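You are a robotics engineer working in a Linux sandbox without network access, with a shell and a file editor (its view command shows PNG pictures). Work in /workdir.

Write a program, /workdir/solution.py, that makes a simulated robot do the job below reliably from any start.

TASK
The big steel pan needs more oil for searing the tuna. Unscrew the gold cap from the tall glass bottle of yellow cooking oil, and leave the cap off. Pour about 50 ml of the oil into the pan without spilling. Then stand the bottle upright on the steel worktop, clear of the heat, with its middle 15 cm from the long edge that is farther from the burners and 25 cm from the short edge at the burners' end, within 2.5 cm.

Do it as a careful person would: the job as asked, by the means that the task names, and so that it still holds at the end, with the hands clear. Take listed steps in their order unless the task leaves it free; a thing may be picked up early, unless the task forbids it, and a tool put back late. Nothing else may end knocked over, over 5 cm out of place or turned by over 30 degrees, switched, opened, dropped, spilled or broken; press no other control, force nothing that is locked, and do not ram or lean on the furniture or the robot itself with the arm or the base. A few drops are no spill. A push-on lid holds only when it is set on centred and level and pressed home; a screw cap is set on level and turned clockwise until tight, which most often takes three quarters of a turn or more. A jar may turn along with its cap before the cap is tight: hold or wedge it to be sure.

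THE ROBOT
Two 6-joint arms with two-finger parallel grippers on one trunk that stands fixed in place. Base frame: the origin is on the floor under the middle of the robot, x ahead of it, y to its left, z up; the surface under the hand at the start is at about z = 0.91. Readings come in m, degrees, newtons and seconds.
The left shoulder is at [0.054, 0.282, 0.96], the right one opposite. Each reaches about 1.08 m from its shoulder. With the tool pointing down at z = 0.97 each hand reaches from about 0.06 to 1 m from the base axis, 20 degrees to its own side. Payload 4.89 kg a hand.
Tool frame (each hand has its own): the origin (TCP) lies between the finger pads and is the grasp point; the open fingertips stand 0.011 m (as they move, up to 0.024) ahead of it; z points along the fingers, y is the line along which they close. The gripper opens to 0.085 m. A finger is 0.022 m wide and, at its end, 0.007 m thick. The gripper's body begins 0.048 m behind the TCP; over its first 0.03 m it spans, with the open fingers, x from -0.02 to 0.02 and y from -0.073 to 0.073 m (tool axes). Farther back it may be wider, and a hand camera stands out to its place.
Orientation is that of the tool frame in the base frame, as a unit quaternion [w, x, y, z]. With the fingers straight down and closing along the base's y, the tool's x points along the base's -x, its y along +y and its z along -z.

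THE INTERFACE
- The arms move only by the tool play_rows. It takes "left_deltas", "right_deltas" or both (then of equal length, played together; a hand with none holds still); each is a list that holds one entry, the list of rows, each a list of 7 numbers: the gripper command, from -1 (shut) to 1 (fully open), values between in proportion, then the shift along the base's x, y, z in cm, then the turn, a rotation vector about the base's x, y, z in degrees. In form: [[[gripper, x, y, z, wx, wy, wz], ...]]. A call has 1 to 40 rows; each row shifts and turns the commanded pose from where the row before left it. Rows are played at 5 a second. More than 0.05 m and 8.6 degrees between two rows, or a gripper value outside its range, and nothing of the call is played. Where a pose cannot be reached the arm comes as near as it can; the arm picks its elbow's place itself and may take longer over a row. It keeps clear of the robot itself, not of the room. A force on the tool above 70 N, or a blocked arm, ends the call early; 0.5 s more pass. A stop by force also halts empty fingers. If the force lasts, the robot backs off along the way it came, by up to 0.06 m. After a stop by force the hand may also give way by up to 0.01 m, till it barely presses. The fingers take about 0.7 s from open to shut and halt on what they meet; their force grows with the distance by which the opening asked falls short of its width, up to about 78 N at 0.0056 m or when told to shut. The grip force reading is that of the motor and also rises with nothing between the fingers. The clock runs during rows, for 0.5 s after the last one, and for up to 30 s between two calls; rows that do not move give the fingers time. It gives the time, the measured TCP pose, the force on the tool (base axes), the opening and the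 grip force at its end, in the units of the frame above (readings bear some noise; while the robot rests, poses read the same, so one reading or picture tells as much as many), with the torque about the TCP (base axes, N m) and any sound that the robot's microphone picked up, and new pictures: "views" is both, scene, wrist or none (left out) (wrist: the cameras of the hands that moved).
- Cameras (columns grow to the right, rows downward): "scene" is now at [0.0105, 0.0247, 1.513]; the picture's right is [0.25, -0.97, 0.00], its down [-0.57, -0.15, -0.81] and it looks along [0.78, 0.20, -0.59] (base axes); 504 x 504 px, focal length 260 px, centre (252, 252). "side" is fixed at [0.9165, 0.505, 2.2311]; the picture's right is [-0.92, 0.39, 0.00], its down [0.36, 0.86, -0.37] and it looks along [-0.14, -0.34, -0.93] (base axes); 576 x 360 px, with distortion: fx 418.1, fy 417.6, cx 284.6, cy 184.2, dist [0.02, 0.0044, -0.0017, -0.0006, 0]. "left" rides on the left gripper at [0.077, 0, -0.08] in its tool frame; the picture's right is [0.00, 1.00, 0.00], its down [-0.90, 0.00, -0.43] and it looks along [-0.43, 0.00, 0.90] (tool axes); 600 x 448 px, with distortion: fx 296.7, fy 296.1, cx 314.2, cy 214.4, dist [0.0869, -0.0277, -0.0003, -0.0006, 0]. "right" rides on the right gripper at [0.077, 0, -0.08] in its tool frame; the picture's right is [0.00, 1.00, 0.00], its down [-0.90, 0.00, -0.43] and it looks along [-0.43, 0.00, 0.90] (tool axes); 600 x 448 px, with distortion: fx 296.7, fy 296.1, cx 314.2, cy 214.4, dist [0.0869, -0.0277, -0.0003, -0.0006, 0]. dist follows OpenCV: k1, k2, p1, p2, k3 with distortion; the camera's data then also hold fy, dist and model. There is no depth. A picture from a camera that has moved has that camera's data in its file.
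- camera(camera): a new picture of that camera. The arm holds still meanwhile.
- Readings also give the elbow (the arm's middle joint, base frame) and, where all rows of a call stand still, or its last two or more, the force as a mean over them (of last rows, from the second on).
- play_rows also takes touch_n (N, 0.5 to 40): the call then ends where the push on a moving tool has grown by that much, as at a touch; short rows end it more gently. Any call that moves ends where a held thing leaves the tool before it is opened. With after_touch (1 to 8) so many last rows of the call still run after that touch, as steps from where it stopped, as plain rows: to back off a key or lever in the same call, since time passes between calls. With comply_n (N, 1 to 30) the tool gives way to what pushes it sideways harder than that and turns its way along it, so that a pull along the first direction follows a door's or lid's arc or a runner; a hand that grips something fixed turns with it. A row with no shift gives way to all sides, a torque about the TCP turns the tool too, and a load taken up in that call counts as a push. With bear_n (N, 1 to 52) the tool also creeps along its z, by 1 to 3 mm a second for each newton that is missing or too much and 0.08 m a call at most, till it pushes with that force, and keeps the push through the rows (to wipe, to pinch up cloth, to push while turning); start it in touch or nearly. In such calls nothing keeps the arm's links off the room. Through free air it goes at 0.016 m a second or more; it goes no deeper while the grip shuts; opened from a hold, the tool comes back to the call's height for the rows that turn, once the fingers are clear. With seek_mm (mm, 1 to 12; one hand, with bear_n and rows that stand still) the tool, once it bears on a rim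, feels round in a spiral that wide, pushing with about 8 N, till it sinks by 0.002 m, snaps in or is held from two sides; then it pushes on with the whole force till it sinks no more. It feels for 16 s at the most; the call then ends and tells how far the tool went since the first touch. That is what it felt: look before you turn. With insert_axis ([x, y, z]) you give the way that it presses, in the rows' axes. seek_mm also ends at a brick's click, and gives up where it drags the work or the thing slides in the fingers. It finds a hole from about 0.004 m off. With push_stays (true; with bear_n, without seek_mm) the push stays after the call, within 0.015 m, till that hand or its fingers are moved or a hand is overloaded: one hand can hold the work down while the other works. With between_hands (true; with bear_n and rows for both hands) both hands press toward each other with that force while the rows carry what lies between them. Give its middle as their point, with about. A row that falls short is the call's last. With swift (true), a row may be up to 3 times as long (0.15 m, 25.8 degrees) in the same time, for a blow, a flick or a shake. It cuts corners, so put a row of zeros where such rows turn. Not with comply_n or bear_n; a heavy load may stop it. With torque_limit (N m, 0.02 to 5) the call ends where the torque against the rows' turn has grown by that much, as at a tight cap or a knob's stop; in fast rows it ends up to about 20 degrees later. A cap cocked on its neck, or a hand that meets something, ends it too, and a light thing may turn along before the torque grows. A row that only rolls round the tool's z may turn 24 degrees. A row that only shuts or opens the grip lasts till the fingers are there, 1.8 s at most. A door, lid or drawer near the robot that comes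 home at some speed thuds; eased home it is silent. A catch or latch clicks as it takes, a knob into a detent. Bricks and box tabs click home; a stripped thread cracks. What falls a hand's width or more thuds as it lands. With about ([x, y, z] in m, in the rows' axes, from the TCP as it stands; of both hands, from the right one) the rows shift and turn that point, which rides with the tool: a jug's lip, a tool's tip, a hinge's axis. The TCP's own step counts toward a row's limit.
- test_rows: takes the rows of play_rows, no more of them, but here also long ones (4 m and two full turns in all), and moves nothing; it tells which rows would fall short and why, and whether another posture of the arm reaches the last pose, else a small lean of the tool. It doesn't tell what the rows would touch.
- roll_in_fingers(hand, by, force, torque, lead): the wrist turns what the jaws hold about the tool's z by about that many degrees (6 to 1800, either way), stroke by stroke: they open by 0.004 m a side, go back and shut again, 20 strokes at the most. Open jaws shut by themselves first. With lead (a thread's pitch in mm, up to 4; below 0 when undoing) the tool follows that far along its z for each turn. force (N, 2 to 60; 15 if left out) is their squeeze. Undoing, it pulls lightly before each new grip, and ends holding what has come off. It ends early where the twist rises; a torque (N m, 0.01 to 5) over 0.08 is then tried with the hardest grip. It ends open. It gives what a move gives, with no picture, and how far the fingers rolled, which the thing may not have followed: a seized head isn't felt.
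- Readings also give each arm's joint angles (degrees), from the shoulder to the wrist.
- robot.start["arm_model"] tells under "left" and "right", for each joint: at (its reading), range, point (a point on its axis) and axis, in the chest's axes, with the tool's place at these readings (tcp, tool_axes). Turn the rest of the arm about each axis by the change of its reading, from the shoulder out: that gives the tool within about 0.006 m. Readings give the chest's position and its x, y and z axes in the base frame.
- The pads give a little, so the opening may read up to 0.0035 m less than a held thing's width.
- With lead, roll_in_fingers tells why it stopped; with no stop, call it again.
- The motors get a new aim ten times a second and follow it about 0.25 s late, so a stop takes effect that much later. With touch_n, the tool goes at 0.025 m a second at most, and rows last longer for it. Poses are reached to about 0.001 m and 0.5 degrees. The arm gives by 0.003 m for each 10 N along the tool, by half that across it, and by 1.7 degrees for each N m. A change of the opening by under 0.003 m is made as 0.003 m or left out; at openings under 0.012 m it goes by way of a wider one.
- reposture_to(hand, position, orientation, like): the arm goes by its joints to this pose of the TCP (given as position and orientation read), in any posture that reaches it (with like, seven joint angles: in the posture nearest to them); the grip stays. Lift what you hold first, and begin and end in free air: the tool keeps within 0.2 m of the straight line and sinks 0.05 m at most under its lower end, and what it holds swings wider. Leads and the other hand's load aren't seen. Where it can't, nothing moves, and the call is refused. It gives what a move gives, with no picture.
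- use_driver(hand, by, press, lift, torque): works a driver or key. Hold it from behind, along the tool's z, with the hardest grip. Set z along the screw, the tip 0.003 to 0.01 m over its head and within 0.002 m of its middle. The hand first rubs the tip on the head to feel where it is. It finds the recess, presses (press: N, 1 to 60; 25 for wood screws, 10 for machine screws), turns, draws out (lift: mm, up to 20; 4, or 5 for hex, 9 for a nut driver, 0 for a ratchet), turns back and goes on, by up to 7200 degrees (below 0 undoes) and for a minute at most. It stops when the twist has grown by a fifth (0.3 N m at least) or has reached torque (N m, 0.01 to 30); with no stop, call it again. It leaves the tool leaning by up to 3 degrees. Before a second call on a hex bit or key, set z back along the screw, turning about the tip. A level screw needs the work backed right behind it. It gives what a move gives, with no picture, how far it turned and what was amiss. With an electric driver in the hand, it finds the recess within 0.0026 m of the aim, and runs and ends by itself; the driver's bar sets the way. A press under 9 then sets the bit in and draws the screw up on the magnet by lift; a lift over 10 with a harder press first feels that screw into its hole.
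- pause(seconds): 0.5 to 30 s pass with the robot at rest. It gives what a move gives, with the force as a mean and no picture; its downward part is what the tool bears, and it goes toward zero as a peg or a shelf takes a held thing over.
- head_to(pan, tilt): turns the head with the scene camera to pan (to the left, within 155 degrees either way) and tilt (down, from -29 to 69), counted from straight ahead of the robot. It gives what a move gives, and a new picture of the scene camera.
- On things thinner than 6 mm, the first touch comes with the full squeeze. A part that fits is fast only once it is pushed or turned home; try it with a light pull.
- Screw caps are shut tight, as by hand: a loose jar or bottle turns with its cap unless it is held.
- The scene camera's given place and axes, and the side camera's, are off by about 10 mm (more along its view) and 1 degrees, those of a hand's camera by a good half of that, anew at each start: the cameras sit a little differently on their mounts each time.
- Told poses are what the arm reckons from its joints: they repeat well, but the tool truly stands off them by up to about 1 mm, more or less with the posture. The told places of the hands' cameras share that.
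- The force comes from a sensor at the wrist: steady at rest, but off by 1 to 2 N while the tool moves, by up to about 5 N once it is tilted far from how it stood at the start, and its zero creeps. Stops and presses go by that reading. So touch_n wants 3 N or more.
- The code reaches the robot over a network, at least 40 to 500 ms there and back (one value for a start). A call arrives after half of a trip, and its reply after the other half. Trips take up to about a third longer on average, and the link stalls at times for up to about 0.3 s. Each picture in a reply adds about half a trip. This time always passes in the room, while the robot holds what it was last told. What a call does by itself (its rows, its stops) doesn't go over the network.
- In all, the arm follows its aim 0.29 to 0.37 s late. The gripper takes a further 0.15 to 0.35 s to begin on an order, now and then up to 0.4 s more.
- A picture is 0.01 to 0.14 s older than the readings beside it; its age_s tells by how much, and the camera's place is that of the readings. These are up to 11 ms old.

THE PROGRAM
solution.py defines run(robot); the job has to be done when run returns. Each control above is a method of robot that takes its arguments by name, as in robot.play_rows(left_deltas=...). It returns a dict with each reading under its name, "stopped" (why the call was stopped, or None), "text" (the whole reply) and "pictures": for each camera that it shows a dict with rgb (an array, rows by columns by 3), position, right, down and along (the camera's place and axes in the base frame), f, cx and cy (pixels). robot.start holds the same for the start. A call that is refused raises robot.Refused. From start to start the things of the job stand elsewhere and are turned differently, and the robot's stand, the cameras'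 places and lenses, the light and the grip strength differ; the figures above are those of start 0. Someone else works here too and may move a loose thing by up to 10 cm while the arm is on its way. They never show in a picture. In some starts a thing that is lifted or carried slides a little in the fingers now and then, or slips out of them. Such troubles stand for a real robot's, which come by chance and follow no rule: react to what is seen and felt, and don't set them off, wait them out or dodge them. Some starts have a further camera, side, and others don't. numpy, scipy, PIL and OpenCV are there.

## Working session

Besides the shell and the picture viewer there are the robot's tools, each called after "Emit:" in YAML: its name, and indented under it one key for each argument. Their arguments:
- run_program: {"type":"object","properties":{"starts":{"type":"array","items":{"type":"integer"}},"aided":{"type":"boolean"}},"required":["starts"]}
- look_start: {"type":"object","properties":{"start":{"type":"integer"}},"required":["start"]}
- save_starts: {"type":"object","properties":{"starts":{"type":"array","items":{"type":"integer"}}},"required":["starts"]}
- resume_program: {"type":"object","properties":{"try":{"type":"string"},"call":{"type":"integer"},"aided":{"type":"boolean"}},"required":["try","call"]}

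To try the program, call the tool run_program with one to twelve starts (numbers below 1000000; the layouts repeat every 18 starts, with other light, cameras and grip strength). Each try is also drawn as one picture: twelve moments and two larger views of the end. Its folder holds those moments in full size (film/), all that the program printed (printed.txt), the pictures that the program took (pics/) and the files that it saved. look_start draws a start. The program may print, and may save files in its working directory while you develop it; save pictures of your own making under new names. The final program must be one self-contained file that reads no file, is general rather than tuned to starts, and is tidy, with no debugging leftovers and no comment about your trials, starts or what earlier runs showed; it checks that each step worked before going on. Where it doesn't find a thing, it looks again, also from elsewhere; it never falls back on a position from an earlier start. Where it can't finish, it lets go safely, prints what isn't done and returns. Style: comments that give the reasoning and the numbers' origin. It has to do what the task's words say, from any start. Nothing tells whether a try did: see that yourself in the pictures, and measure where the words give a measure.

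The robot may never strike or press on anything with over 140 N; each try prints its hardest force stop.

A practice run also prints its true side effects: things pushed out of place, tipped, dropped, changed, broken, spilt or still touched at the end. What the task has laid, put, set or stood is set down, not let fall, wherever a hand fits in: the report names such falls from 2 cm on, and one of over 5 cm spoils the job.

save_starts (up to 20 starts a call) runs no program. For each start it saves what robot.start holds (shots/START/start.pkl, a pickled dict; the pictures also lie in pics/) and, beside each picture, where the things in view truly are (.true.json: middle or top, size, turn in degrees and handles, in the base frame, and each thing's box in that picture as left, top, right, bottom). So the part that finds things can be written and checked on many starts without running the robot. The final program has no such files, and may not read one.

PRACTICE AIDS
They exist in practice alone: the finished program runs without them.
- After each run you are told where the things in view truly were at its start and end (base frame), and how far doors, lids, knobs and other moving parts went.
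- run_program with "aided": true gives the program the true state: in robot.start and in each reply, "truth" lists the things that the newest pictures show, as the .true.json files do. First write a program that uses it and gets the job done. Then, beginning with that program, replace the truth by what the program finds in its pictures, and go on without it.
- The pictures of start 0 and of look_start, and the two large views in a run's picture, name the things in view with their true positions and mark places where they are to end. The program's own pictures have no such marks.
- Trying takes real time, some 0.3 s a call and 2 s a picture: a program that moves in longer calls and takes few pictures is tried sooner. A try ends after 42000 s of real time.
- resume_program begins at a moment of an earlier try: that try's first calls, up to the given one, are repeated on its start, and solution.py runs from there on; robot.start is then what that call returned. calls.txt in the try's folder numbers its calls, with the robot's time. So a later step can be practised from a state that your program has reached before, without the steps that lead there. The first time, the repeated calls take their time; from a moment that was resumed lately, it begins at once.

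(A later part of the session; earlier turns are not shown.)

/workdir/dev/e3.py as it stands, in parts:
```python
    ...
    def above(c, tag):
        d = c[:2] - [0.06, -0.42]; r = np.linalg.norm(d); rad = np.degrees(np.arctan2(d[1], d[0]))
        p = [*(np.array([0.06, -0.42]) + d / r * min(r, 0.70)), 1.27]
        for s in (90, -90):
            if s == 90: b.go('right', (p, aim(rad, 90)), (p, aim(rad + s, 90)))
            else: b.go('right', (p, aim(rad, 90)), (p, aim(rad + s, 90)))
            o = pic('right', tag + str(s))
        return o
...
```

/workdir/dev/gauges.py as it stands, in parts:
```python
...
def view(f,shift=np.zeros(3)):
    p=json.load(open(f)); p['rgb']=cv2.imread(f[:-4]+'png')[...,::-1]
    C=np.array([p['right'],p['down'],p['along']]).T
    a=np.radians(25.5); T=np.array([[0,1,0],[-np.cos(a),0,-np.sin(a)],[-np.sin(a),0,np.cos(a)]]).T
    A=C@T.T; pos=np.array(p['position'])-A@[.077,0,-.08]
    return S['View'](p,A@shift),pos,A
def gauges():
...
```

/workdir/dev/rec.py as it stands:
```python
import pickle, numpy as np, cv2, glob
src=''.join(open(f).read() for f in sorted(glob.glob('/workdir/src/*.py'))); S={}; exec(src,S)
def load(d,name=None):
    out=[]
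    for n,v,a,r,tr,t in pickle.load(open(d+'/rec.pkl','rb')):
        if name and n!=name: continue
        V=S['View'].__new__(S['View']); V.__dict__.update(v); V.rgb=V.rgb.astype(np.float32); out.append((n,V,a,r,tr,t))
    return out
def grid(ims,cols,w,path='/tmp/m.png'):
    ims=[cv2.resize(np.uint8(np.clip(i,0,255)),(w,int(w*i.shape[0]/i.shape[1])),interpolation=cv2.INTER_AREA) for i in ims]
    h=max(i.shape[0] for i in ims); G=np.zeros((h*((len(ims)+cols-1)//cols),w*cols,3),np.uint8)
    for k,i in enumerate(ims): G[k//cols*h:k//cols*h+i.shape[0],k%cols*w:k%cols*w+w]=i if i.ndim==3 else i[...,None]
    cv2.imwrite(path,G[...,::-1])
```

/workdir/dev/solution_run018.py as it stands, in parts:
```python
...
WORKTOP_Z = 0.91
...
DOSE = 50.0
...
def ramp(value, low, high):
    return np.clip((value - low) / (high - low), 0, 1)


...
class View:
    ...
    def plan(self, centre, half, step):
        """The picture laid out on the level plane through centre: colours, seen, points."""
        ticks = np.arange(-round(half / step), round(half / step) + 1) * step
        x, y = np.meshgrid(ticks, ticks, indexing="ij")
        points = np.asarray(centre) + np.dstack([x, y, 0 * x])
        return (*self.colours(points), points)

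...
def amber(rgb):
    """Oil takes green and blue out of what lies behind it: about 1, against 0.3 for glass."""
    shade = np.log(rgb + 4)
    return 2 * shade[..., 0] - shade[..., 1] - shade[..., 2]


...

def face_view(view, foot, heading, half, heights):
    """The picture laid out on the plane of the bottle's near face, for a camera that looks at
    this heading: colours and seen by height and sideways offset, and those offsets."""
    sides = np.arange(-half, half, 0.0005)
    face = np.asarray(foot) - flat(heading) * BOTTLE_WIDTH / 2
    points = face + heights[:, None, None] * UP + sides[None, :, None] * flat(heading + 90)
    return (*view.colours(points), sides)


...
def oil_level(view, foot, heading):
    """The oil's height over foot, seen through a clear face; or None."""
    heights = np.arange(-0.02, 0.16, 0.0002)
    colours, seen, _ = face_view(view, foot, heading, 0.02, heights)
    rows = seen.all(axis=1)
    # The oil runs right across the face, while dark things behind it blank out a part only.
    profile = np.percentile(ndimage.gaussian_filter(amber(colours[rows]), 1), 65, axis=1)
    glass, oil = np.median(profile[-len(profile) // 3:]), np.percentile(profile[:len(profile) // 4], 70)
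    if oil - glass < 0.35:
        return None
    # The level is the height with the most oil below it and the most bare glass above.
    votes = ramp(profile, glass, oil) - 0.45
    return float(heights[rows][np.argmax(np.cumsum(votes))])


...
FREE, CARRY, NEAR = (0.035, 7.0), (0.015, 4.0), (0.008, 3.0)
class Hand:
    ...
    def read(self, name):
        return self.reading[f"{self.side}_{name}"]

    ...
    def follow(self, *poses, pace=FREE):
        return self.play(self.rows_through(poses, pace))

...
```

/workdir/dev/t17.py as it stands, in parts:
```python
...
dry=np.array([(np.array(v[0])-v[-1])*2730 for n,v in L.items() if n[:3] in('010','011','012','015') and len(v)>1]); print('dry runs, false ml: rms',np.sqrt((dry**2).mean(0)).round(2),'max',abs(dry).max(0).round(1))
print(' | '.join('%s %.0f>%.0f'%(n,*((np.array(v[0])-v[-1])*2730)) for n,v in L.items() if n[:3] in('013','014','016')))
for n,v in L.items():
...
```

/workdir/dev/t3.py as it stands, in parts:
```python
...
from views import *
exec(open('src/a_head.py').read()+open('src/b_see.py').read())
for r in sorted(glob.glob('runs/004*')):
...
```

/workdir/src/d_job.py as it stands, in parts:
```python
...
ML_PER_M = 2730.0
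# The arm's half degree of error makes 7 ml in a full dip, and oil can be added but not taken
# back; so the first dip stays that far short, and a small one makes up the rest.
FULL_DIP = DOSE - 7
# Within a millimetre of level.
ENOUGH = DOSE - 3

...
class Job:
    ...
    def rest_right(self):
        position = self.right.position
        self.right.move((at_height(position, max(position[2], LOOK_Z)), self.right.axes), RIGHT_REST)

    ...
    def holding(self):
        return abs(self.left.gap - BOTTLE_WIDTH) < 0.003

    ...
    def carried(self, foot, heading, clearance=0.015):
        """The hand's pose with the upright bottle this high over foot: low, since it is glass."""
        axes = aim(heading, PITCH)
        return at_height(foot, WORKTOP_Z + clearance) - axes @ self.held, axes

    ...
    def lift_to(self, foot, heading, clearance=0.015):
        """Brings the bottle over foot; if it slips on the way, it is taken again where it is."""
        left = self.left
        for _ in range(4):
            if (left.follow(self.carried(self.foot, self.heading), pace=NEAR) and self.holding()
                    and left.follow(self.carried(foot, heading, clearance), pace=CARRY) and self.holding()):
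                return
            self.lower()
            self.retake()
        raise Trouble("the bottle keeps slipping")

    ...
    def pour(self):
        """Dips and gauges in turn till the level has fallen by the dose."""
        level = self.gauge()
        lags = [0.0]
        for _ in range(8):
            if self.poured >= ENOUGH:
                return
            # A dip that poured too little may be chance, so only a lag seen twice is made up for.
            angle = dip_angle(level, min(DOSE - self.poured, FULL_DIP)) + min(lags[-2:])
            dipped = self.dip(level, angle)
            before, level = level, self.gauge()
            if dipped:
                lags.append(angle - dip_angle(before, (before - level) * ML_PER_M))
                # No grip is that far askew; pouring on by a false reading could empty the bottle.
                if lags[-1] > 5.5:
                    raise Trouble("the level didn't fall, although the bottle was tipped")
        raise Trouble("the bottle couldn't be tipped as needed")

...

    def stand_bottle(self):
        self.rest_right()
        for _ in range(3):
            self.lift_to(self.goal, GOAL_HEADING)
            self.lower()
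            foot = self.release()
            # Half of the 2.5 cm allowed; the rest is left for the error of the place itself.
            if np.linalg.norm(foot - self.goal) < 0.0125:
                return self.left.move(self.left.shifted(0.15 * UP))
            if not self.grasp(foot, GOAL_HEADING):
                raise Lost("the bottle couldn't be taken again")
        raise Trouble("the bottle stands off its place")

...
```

View /tmp/m.png

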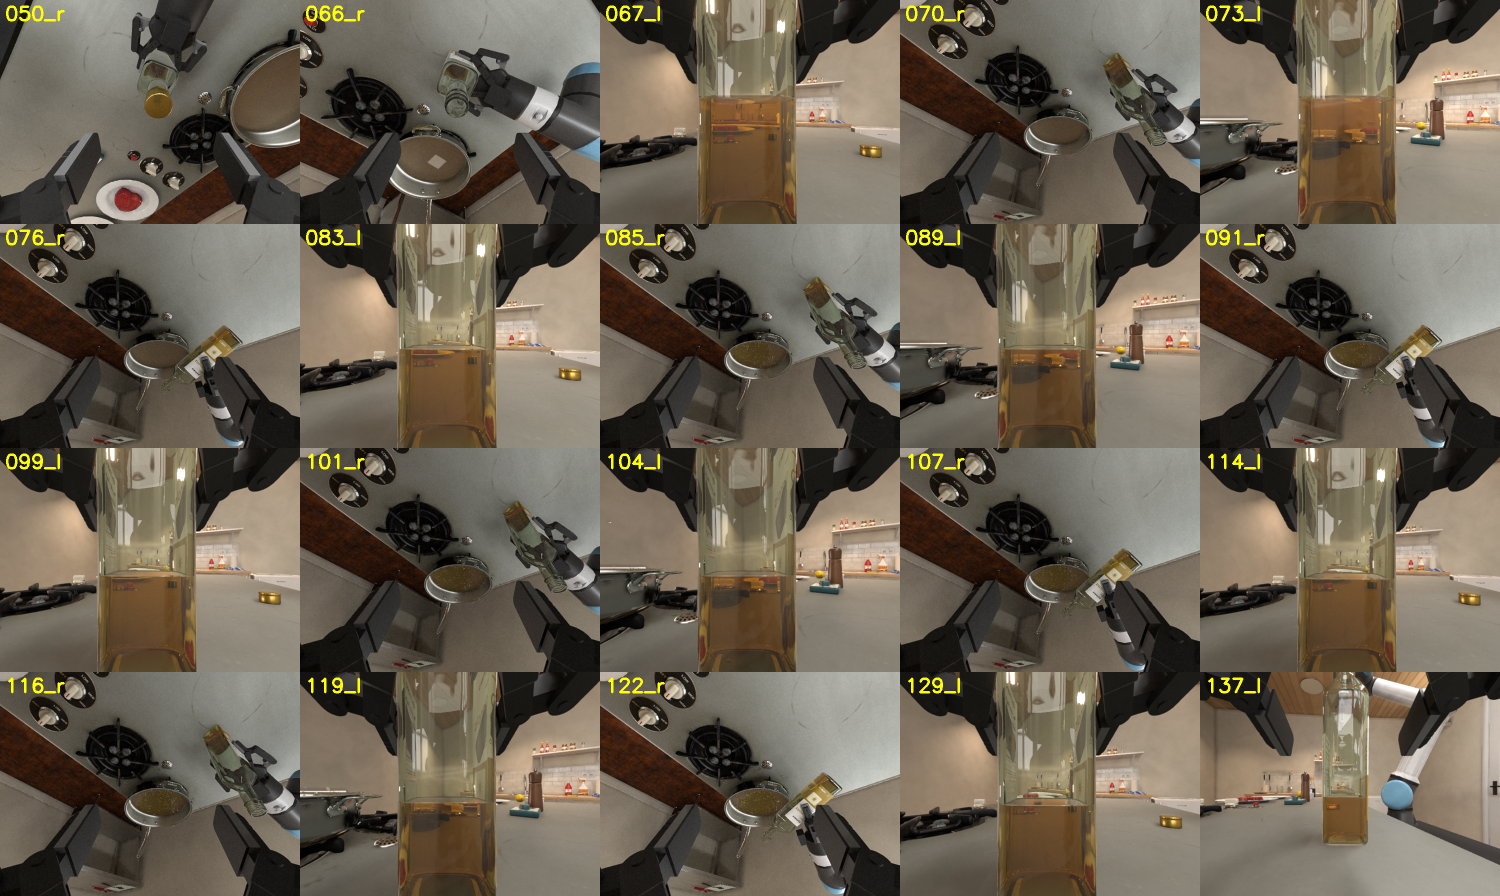

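```bash
cd /workdir; cat > dev/t20.py <<'EOF'
from gauges import *
for d in sorted(glob.glob(sys.argv[1])):
    fs=sorted(glob.glob(d+'/pics/*_left.json')); rs=sorted(glob.glob(d+'/pics/*_right.json'))
    V,pos,A=view(fs[2]); sh=S['camera_shift'](V,pos,A,.0852); L=[]; Z=[]
    for f in fs[5:]:
        V,pos,A=view(f,sh); h=S['bearing'](A[:,1])-90
        if int(f[-13:-10])>int(rs[4][-14:-11]) and abs(h+70)<2 and abs(pos[1])<.02:
            foot=S['range_foot'](V,S['at_height'](pos+.003*S['flat'](h),.91),h); L.append(S['oil_level'](V,foot,h)); Z.append(round(1e3*(pos[2]-1.02)))
    P=[S['find_pan'](view(f)[0]) for f in rs[-2:]]
    print(d[14:],'level %.0f'%(1e3*L[0]),'dips',(-np.diff(L)*2730).round(1),Z,'pan',P[0][:2].round(3),P[1][:2].round(3))
EOF
python dev/t20.py 'runs/018_*'; python - <<'EOF'
import sys; sys.path.insert(0,'dev')
from gauges import *
d='runs/018_start437/pics/'
I=[cv2.imread(d+n+'_right.png')[...,::-1].astype(float) for n in('070','085','101','116')]
J=[cv2.imread(d+n+'_left.png')[::-1,::-1,::-1].astype(float) for n in('073','089','104','119')]
grid([i[90:350,210:500]*1.3 for i in I]+[j[130:448,0:355]*1.2 for j in J],4,400)
EOF
```

```text
11177 level 81 dips [44.8  5.5] [0, -1, -1] pan [0.857 0.232] [0.857 0.232]
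1232 level 91 dips [45.3  2.7] [-1, -1, -1] pan [0.917 0.187] [0.917 0.187]
20016 level 77 dips [45.9  3.3] [0, -1, -1] pan [0.926 0.193] [0.926 0.193]
2062 level 68 dips [49.7] [0, -1] pan [0.86  0.136] [0.857 0.136]
4002 level 67 dips [42.   7.1] [0, 0, 0] pan [0.917 0.19 ] [0.917 0.19 ]
437 level 81 dips [45.3 -2.2  2.7  2.7] [0, 0, 0, 0, 0] pan [0.86 0.13] [0.86 0.13]
560707 level 73 dips [46.4  2.2] [1, 0, 0] pan [0.86  0.196] [0.86  0.196]
65531 level 83 dips [45.3  5.5] [-1, -1, -1] pan [0.884 0.196] [0.887 0.196]
714 level 82 dips [48.] [0, 3] pan [0.914 0.142] [0.914 0.142]
733 level 81 dips [41.5  9.8] [0, 0, 0] pan [0.854 0.196] [0.854 0.196]
81909 level 79 dips [39.3 12. ] [0, -1, 0] pan [0.86  0.169] [0.86  0.166]
98103 level 82 dips [ 1.1 40.4  3.8  4.9] [-1, -1, 4, -1, 2] pan [0.875 0.148] [0.875 0.145]
```

View /tmp/m.png

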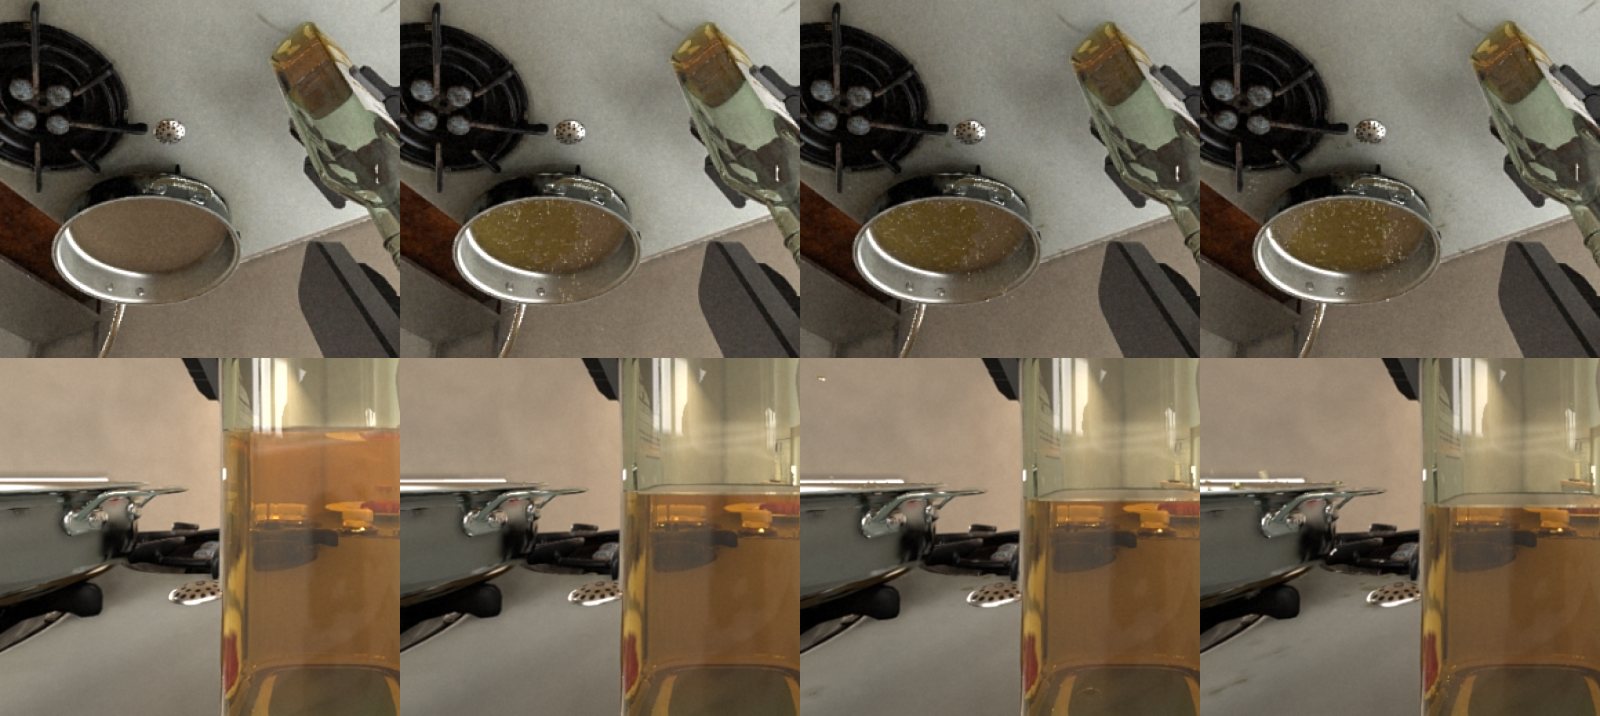

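```bash
cd /workdir; cat > dev/t21.py <<'EOF'
from gauges import *
ims=[]
for s in ('437','560707','1232','20016','98103'):
    d='runs/018_start'+s
    fs=sorted(glob.glob(d+'/pics/*_left.json')); rs=sorted(glob.glob(d+'/pics/*_right.json'))
    V,pos,A=view(fs[2]); sh=S['camera_shift'](V,pos,A,.0852)
    for f in fs[5:]:
        V,pos,A=view(f,sh); h=S['bearing'](A[:,1])-90
        if int(f[-13:-10])>int(rs[4][-14:-11]) and abs(h+70)<2 and abs(pos[1])<.02:
            f0=S['at_height'](pos+.003*S['flat'](h),.91); foot=S['range_foot'](V,f0,h); l=S['oil_level'](V,foot,h)
            H=np.arange(.05,.095,.0002); c=S['face_view'](V,foot,h,.03,H)[0]*1.3; c=cv2.resize(c,(300,len(H)))
            k=int((l-.05)/.0002); c[k,:60]=c[k,-60:]=(0,0,255); c=np.ascontiguousarray(np.uint8(np.clip(c[::-1],0,255)))
            cv2.putText(c,'%s %.1f d%+.1f'%(s,1e3*l,1e3*(foot-f0)@S['flat'](h)),(5,215),0,.6,(255,255,255),2); ims.append(c)
grid(ims,5,300)
EOF
python dev/t21.py
```

```text
(no output)
```

View /tmp/m.png

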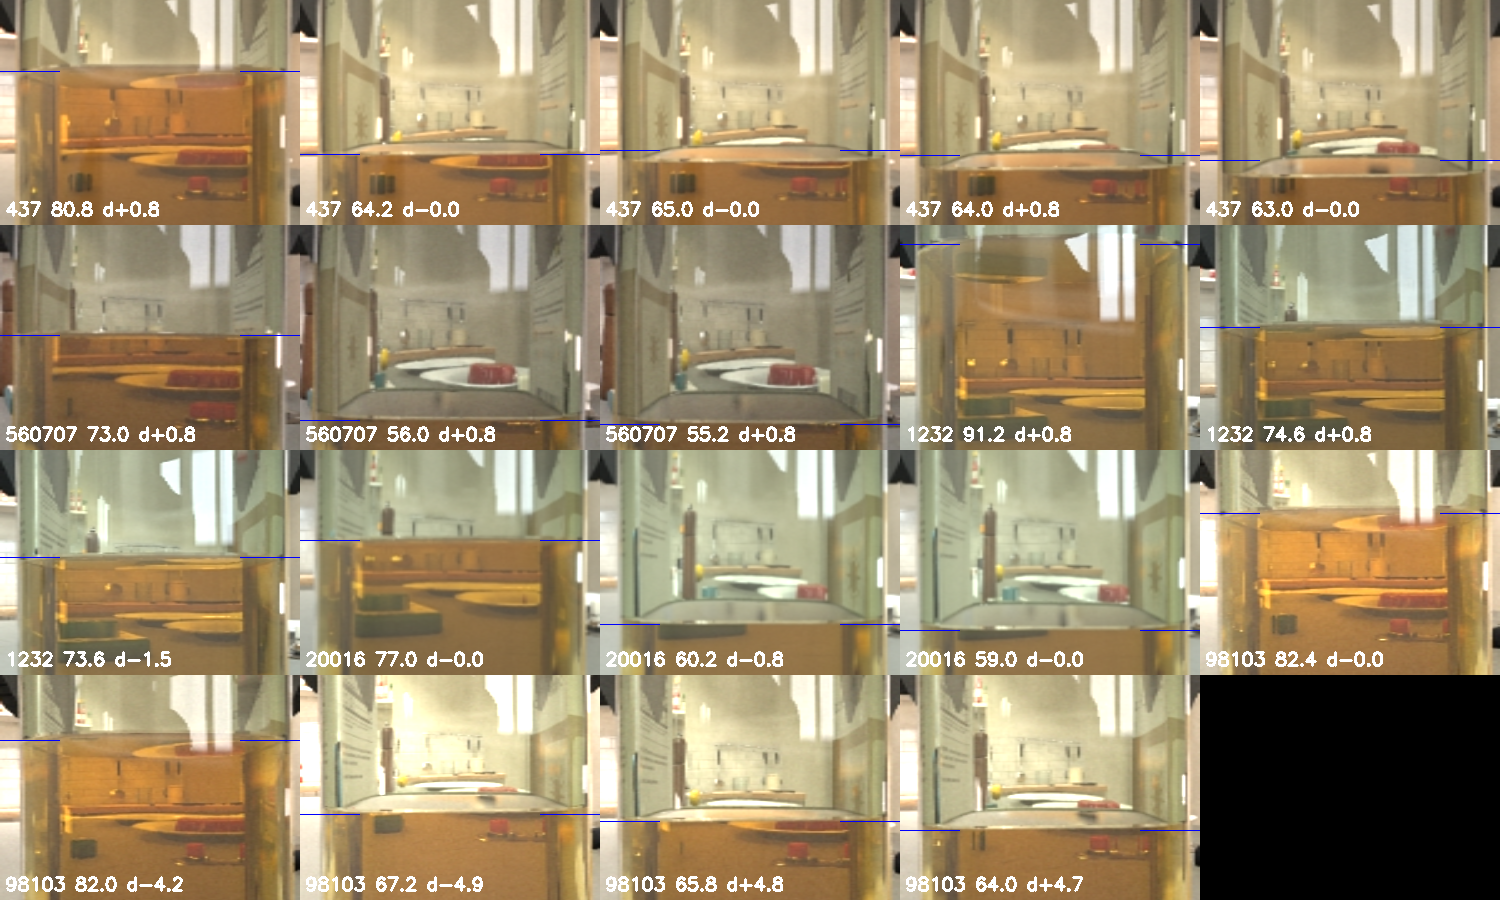

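```bash
cd /workdir; cat >> dev/gauges.py <<'EOF'
def shots(pattern,grip=.11):
    for d in sorted(glob.glob(pattern)):
        fs=sorted(glob.glob(d+'/pics/*_left.json')); rs=sorted(glob.glob(d+'/pics/*_right.json'))
        V,pos,A=view(fs[2]); sh=S['camera_shift'](V,pos,A,.0852)
        for f in fs[5:]:
            V,pos,A=view(f,sh); h=S['bearing'](A[:,1])-90
            if int(f[-13:-10])<int(rs[4][-14:-11]): continue
            if abs(h+70)<2 and abs(pos[1])<.02: yield d[5:].replace('start',''),V,S['at_height'](pos+.003*S['flat'](h),.91),h,np.nan
            if abs(h+55)<2: yield d[5:].replace('start','')+'r',V,S['at_height'](pos+.003*S['flat'](h),.93),h,np.nan
EOF
cat > dev/t22.py <<'EOF'
from gauges import *
from scipy import ndimage
G=list(gauges())+list(shots('runs/018_*'))
def level(V,foot,h,w,q):
    H=np.arange(-.02,.16,.0002); c,seen,_=S['face_view'](V,foot,h,.02,H); r=seen.all(axis=1)
    p=np.percentile(ndimage.gaussian_filter(np.log(c[r]+4)@w,1),q,axis=1)
    g,o=np.median(p[-len(p)//3:]),np.percentile(p[:len(p)//4],70)
    v=S['ramp'](p,g,o); k=np.argmax(np.cumsum(v-.45))
    return H[r][k],o-g,v[k+3:k+13].mean(),v[k-12:k-2].mean()
ref=np.array([level(*g[1:4],np.array([2,-1,-1.]),65) for g in G])
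for w in([2,-1,-1.],[1,0,-1.],[.5,.5,-1],[0,1,-1.]):
  for q in (50,65):
    R=np.array([level(*g[1:4],np.array(w),q) for g in G]); d=1e3*(R[:,0]-ref[:,0])
    print(w,q,'contrast %.2f-%.2f'%(R[:,1].min(),R[:,1].max()),'above',np.sort(R[:,2])[-3:].round(2),'below',np.sort(R[:,3])[:3].round(2),[(g[0],round(float(x),1)) for g,x in zip(G,d) if abs(x)>.65])
ims=[]
for s in('98103','733','20016','437'):
    d='runs/018_start'+s
    ims.append(cv2.imread(sorted(glob.glob(d+'/pics/*_right.png'))[-2])[90:350,210:500,::-1]*1.3)
for s in('98103','733','20016','437'):
    ims.append([g for g in G if g[0]=='018_'+s+'r'][-1][1].rgb[::-1,::-1][130:448,0:355]*1.2)
grid(ims,4,400)
EOF
python dev/t22.py
```

```text
[2, -1, -1.0] 50 contrast -0.59-0.85 above [0.34 0.37 0.41] below [0.52 0.54 0.55] [('010_29', -1.0), ('013_102', -0.8), ('018_1232r', -1.2), ('018_20016r', 1.0), ('018_560707r', -3.6)]
[2, -1, -1.0] 65 contrast -0.77-0.83 above [0.43 0.43 0.46] below [0.47 0.49 0.59] []
[1, 0, -1.0] 50 contrast -0.41-0.57 above [0.35 0.36 0.38] below [0.45 0.55 0.55] [('010_29', -0.8), ('013_102', -0.8), ('018_1232r', -1.4), ('018_20016r', 0.8), ('018_20016r', -11.8), ('018_560707r', -3.8)]
[1, 0, -1.0] 65 contrast -0.53-0.58 above [0.41 0.44 0.44] below [0.47 0.56 0.59] [('018_1232r', -1.6), ('018_20016r', 1.2)]
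[0.5, 0.5, -1] 50 contrast -0.33-0.44 above [0.35 0.38 0.4 ] below [0.54 0.54 0.55] [('010_29', -0.8), ('013_102', -0.8), ('018_1232r', -1.6), ('018_20016r', -12.0), ('018_560707r', -6.6)]
[0.5, 0.5, -1] 65 contrast -0.41-0.44 above [0.39 0.42 0.43] below [0.53 0.56 0.58] [('018_1232r', -1.8), ('018_20016r', 1.8), ('018_560707r', -1.2)]
[0, 1, -1.0] 50 contrast -0.24-0.30 above [0.37 0.38 0.42] below [0.49 0.5  0.51] [('010_29', -0.8), ('013_102', -0.8), ('018_1232', -0.8), ('018_1232r', -1.6), ('018_20016r', 5.6), ('018_20016r', -12.6), ('018_4002r', -9.0), ('018_437r', -0.8), ('018_437', -0.8), ('018_437', -3.6), ('018_560707r', -7.2)]
[0, 1, -1.0] 65 contrast -0.30-0.30 above [0.36 0.37 0.4 ] below [0.49 0.51 0.52] [('010_29', -0.8), ('018_1232r', -1.8), ('018_20016r', 8.0), ('018_20016r', -8.8), ('018_437r', -1.0), ('018_560707r', -2.0)]
```

View /tmp/m.png

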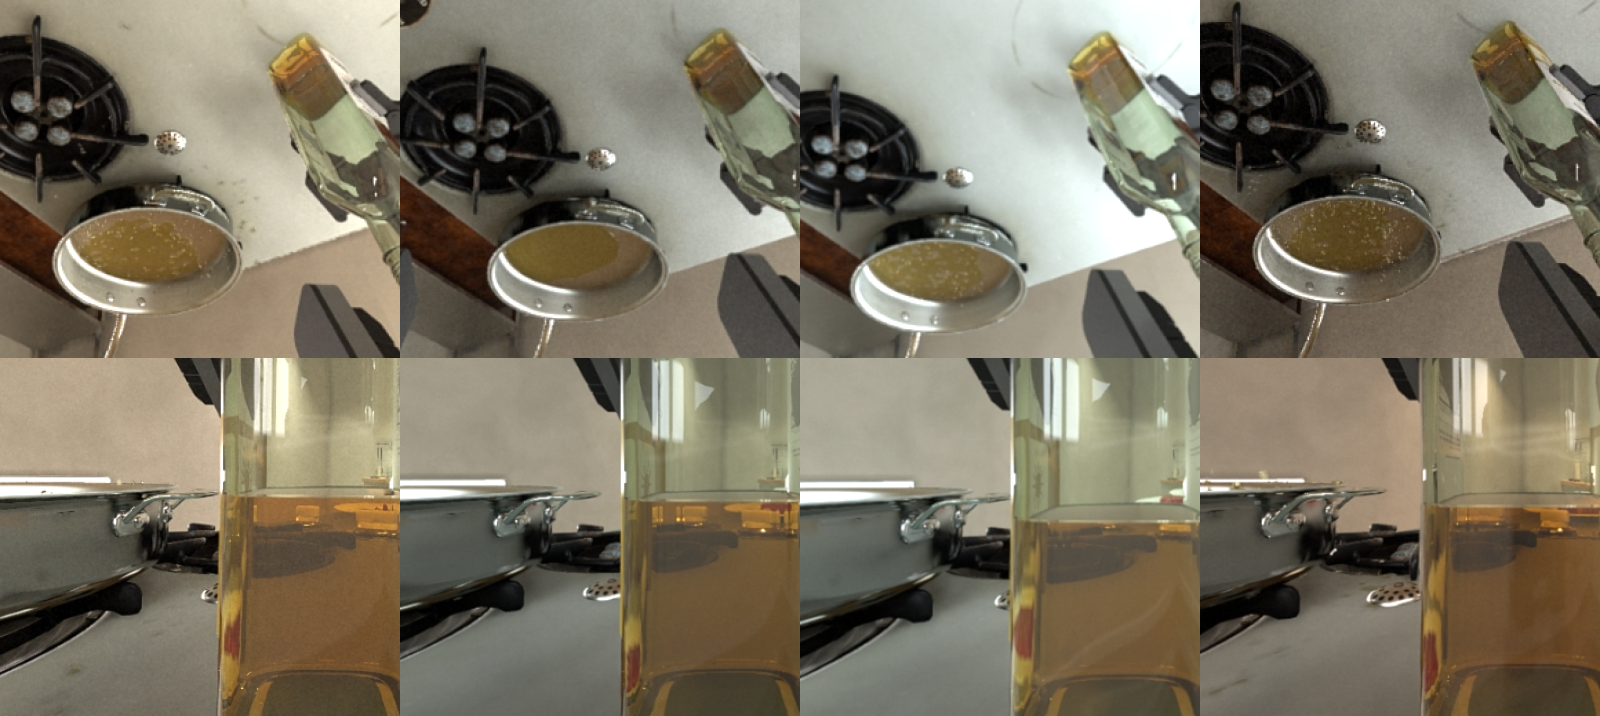

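```bash
cd /workdir; cat > dev/t23.py <<'EOF'
from gauges import *
ims=[]
for d in sorted(glob.glob('runs/009_*')+glob.glob('runs/01[368]_*')):
    rs=[]
    for f in sorted(glob.glob(d+'/pics/*_right.json')):
        V,pos,A=view(f)
        if np.linalg.norm(pos-[.62,-.22,1.3])<.02 and A[2,2]>-.97: rs.append(V)
    if len(rs)<3: continue
    pan=S['find_pan'](rs[0])
    c=np.ascontiguousarray(np.uint8(np.clip(rs[2].plan(pan,.15,.0012)[0]*1.4,0,255)))
    cv2.putText(c,d[5:].replace('start',''),(5,20),0,.6,(0,0,255),2); ims.append(c)
grid(ims,7,220)
EOF
python dev/t23.py
```

```text
(no output)
```

View /tmp/m.png

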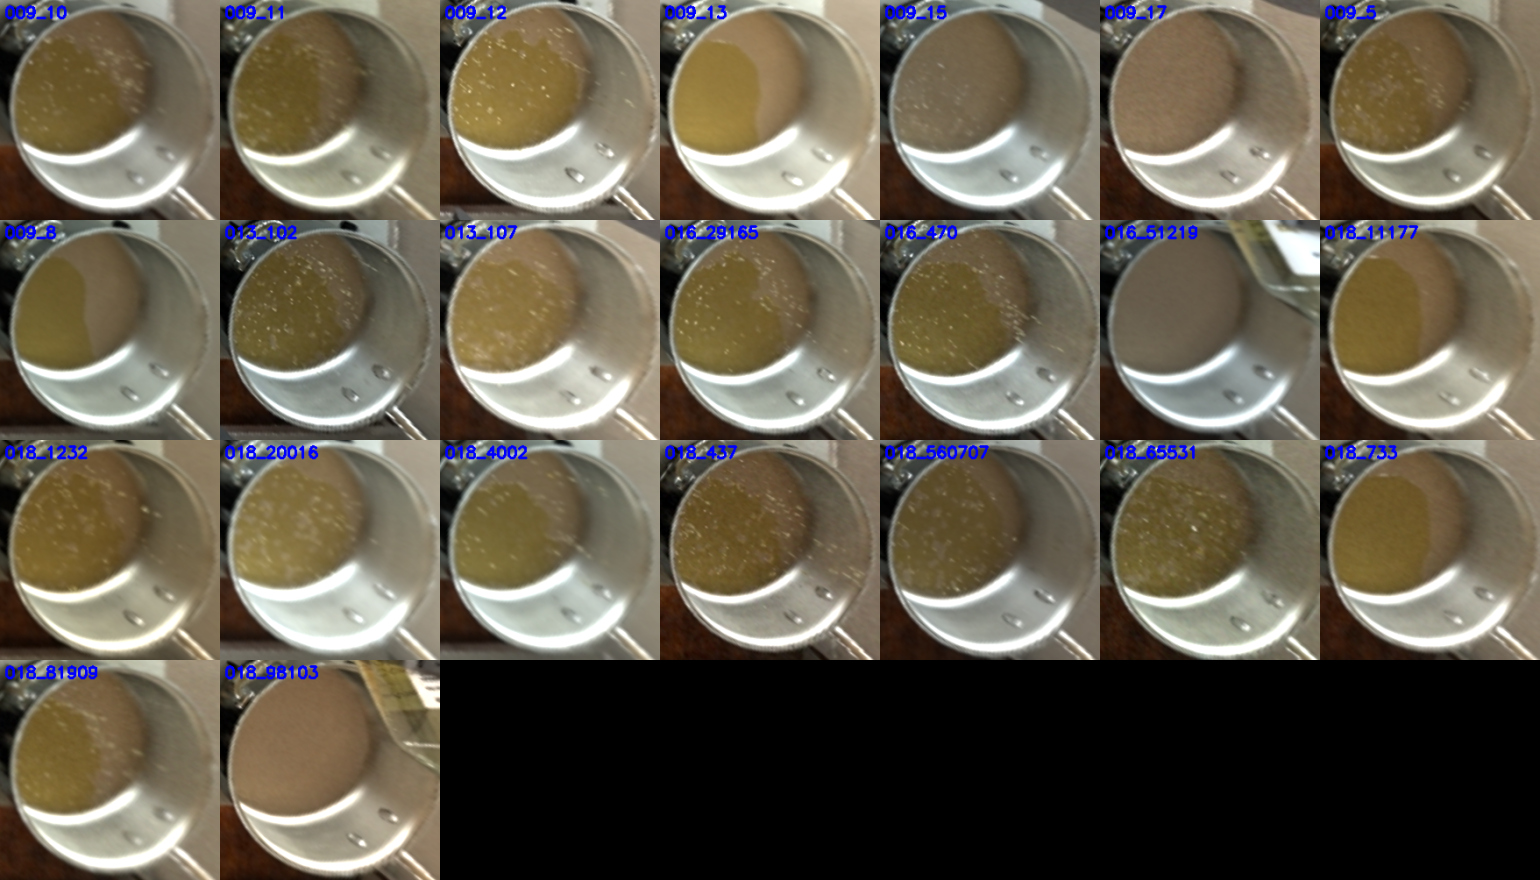

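```bash
cd /workdir; python - <<'EOF'
def sub(p,a,b):
    s=open(p).read(); assert s.count(a)==1,(p,a); open(p,'w').write(s.replace(a,b))
sub('src/b_see.py','''    # The level is the height with the most oil below it and the most bare glass above.
    votes = ramp(profile, glass, oil) - 0.45
    return float(heights[rows][np.argmax(np.cumsum(votes))])
''','''    # Roughly, the level is the height with the most oil below it and the most bare glass above.
    rough = heights[rows][np.argmax(np.cumsum(ramp(profile, glass, oil) - 0.45))]
    # Seen from above, the surface is a band up to 7 mm high that may mirror something amber. Its
    # near edge is where the blue drops most sharply, right across the bore.
    heights = rough + np.arange(-0.008, 0.003, 0.0002)
    shade = np.log(face_view(view, foot, heading, 0.024, heights)[0] + 4)
    slope = ndimage.gaussian_filter(2 * shade[..., 2] - shade[..., 0], (3, 1), order=(1, 0), mode="nearest")
    return float(heights[np.argmax(np.median(slope, axis=1))])
''')
EOF
cat > dev/t24.py <<'EOF'
from gauges import *
O={}; exec(open('dev/solution_run018.py').read(),O)
G=list(gauges())+list(shots('runs/018_*')); D=[]; ims=[]; L={}
for name,V,foot,h,e in G:
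    if not name.endswith('r'):
        f=S['range_foot'](V,foot,h); foot=foot if f is None else f
    a,b=O['oil_level'](V,foot,h),S['oil_level'](V,foot,h)
    if a is None: print('none',name); continue
    D.append(1e3*(b-a))
    if not name.endswith('r'): L.setdefault(name,[]).append((a,b))
    if abs(b-a)>.0007:
        H=a+np.arange(-.015,.015,.0002); c=cv2.resize(S['face_view'](V,foot,h,.03,H)[0]*1.3,(300,len(H)))
        c[75,:50]=(255,0,0); c[int(round((b-H[0])/.0002)),-70:]=(0,0,255); c=np.ascontiguousarray(np.uint8(np.clip(c[::-1],0,255)))
        cv2.putText(c,'%s %+.1f'%(name,1e3*(b-a)),(5,142),0,.55,(255,255,255),2); ims.append(c)
print(len(D),'median diff',np.median(D),'n big',len(ims)); grid(ims[:20],5,280)
dry=np.array([(np.array(v[0])-v[-1])*2730 for n,v in L.items() if n[:3] in('010','011','012','015') and len(v)>1]); print('dry false ml rms',np.sqrt((dry**2).mean(0)).round(2),'max',abs(dry).max(0).round(1))
print(' | '.join('%s %.0f>%.0f'%(n,*((np.array(v[0])-v[-1])*2730)) for n,v in L.items() if n[:3] in('014','018')))
EOF
python dev/t24.py
```

```text
none 018_20016r
none 018_20016r
194 median diff -1.3877787807814457e-14 n big 12
dry false ml rms [1.   1.15] max [2.7 3.3]
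014_104 47>48 | 014_105 49>51 | 014_106 50>49 | 018_11177 50>52 | 018_1232 48>50 | 018_20016 49>49 | 018_2062 50>49 | 018_4002 49>49 | 018_437 49>60 | 018_560707 49>48 | 018_65531 51>50 | 018_714 48>49 | 018_733 51>51 | 018_81909 51>51 | 018_98103 50>50
```

View /tmp/m.png

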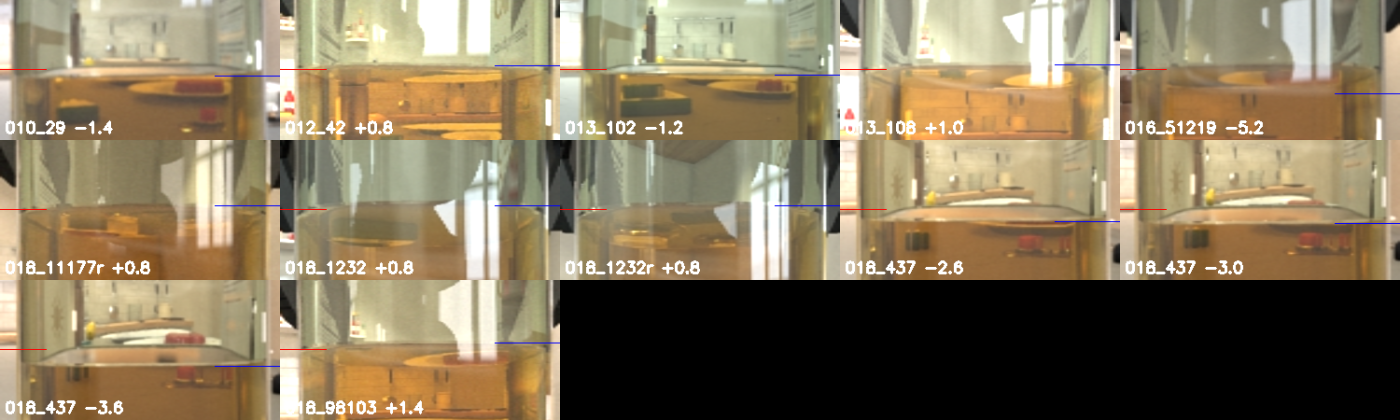

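```bash
cd /workdir; python - <<'EOF'
def sub(p,a,b):
    s=open(p).read(); assert s.count(a)==1,(p,a); open(p,'w').write(s.replace(a,b))
sub('src/b_see.py','''    # Seen from above, the surface is a band up to 7 mm high that may mirror something amber. Its
    # near edge is where the blue drops most sharply, right across the bore.
    heights = rough + np.arange(-0.008, 0.003, 0.0002)
''','''    # Seen from above at a flat angle, the surface may mirror something amber, and rough is then
    # its far edge. The near edge shows lower by the bore's share of the distance, two thirds, and
    # is where the blue drops most sharply right across the face.
    band = np.clip((view.origin[2] - foot[2] - rough) * 2 / 3, 0, 0.007)
    heights = rough + np.arange(-band - 0.002, 0.0025, 0.0002)
''')
sub('src/d_job.py','''# The arm's half degree of error makes 7 ml in a full dip, and oil can be added but not taken
# back; so the first dip stays that far short, and a small one makes up the rest.
FULL_DIP = DOSE - 7
# Within a millimetre of level.
ENOUGH = DOSE - 3''','''# A quarter of a degree makes 4 ml in a full dip, and oil can be added but not taken back; so the
# first dip aims that far short. It is topped up only where it falls shorter still, since oil
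# that lies in the pan spits, and the job shouldn't be drawn out.
ENOUGH = DOSE - 4''')
sub('src/d_job.py','min(DOSE - self.poured, FULL_DIP)','min(DOSE - self.poured, ENOUGH)')
sub('src/d_job.py','''    def stand_bottle(self):
        self.rest_right()
''','''    def stand_bottle(self):
''')
sub('src/d_job.py','''            if (left.follow(self.carried(self.foot, self.heading), pace=NEAR) and self.holding()
                    and left.follow(self.carried(foot, heading, clearance), pace=CARRY) and self.holding()):
                return
''','''            aloft = (self.foot[2] > WORKTOP_Z + 0.01
                     or left.follow(self.carried(self.foot, self.heading), pace=NEAR) and self.holding())
            if aloft and left.follow(self.carried(foot, heading, clearance), pace=CARRY) and self.holding():
                return
''')
EOF
python dev/t24.py | tail -3; grep -n "FULL_DIP\|AIMED" src/*.py; sed -n '/def find_bottle/,/def locate_cap_spot/p' src/d_job.py
```

```text
194 median diff 0.0 n big 11
dry false ml rms [1.   1.11] max [2.7 2.9]
014_104 47>48 | 014_105 49>51 | 014_106 50>49 | 018_11177 50>52 | 018_1232 48>50 | 018_20016 49>49 | 018_2062 50>50 | 018_4002 49>49 | 018_437 49>60 | 018_560707 49>48 | 018_65531 51>50 | 018_714 48>49 | 018_733 51>51 | 018_81909 51>51 | 018_98103 50>50
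    def find_bottle(self):
        """The head's camera proposes places and the right hand's camera checks them; failing
        that, the hand searches the worktop itself."""
        def guesses():
            if self.left_at is not None:
                yield self.left_at
            for pan in (-8, 15) if self.capped else ():
                self.rest_right()
                picture = self.robot.head_to(pan=pan, tilt=35)["pictures"]["scene"]
                yield from cap_candidates(View(picture))[:2]
            yield from ([x, y, WORKTOP_Z] for y in (0.05, -0.13, -0.31) for x in (0.48, 0.66))

        self.rest_left()
        for guess in guesses():
            found = self.sight_top(guess)
            if found:
                self.rest_right()
                return found
        raise Trouble("the bottle wasn't found standing on the worktop")

    def locate_pan(self):
        for x, y, heading in ((0.62, -0.22, 55), (0.68, -0.25, 70), (0.6, -0.3, 40)):
            self.right.move(([x, y, 1.3], aim(heading, 72)))
            pan = find_pan(self.right.look())
            if pan is not None:
                return pan
        raise Trouble("the pan wasn't found")

    def locate_cap_spot(self):
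```

```bash
cd /workdir; cat src/*.py > solution.py; python -c "import solution"; md5sum solution.py; python -c "
import os
s=[1801,36002,724,9014,54015,1096,2705,720003,15318,999,43212,6137]; print([x%18 for x in s],[x for x in s if any(d.endswith('start%d'%x) for d in os.listdir('runs'))])"
```

```text
e7ea1f64c9a108056b66f68f4be8dcaa  solution.py
[1, 2, 4, 14, 15, 16, 5, 3, 0, 9, 12, 17] []
```

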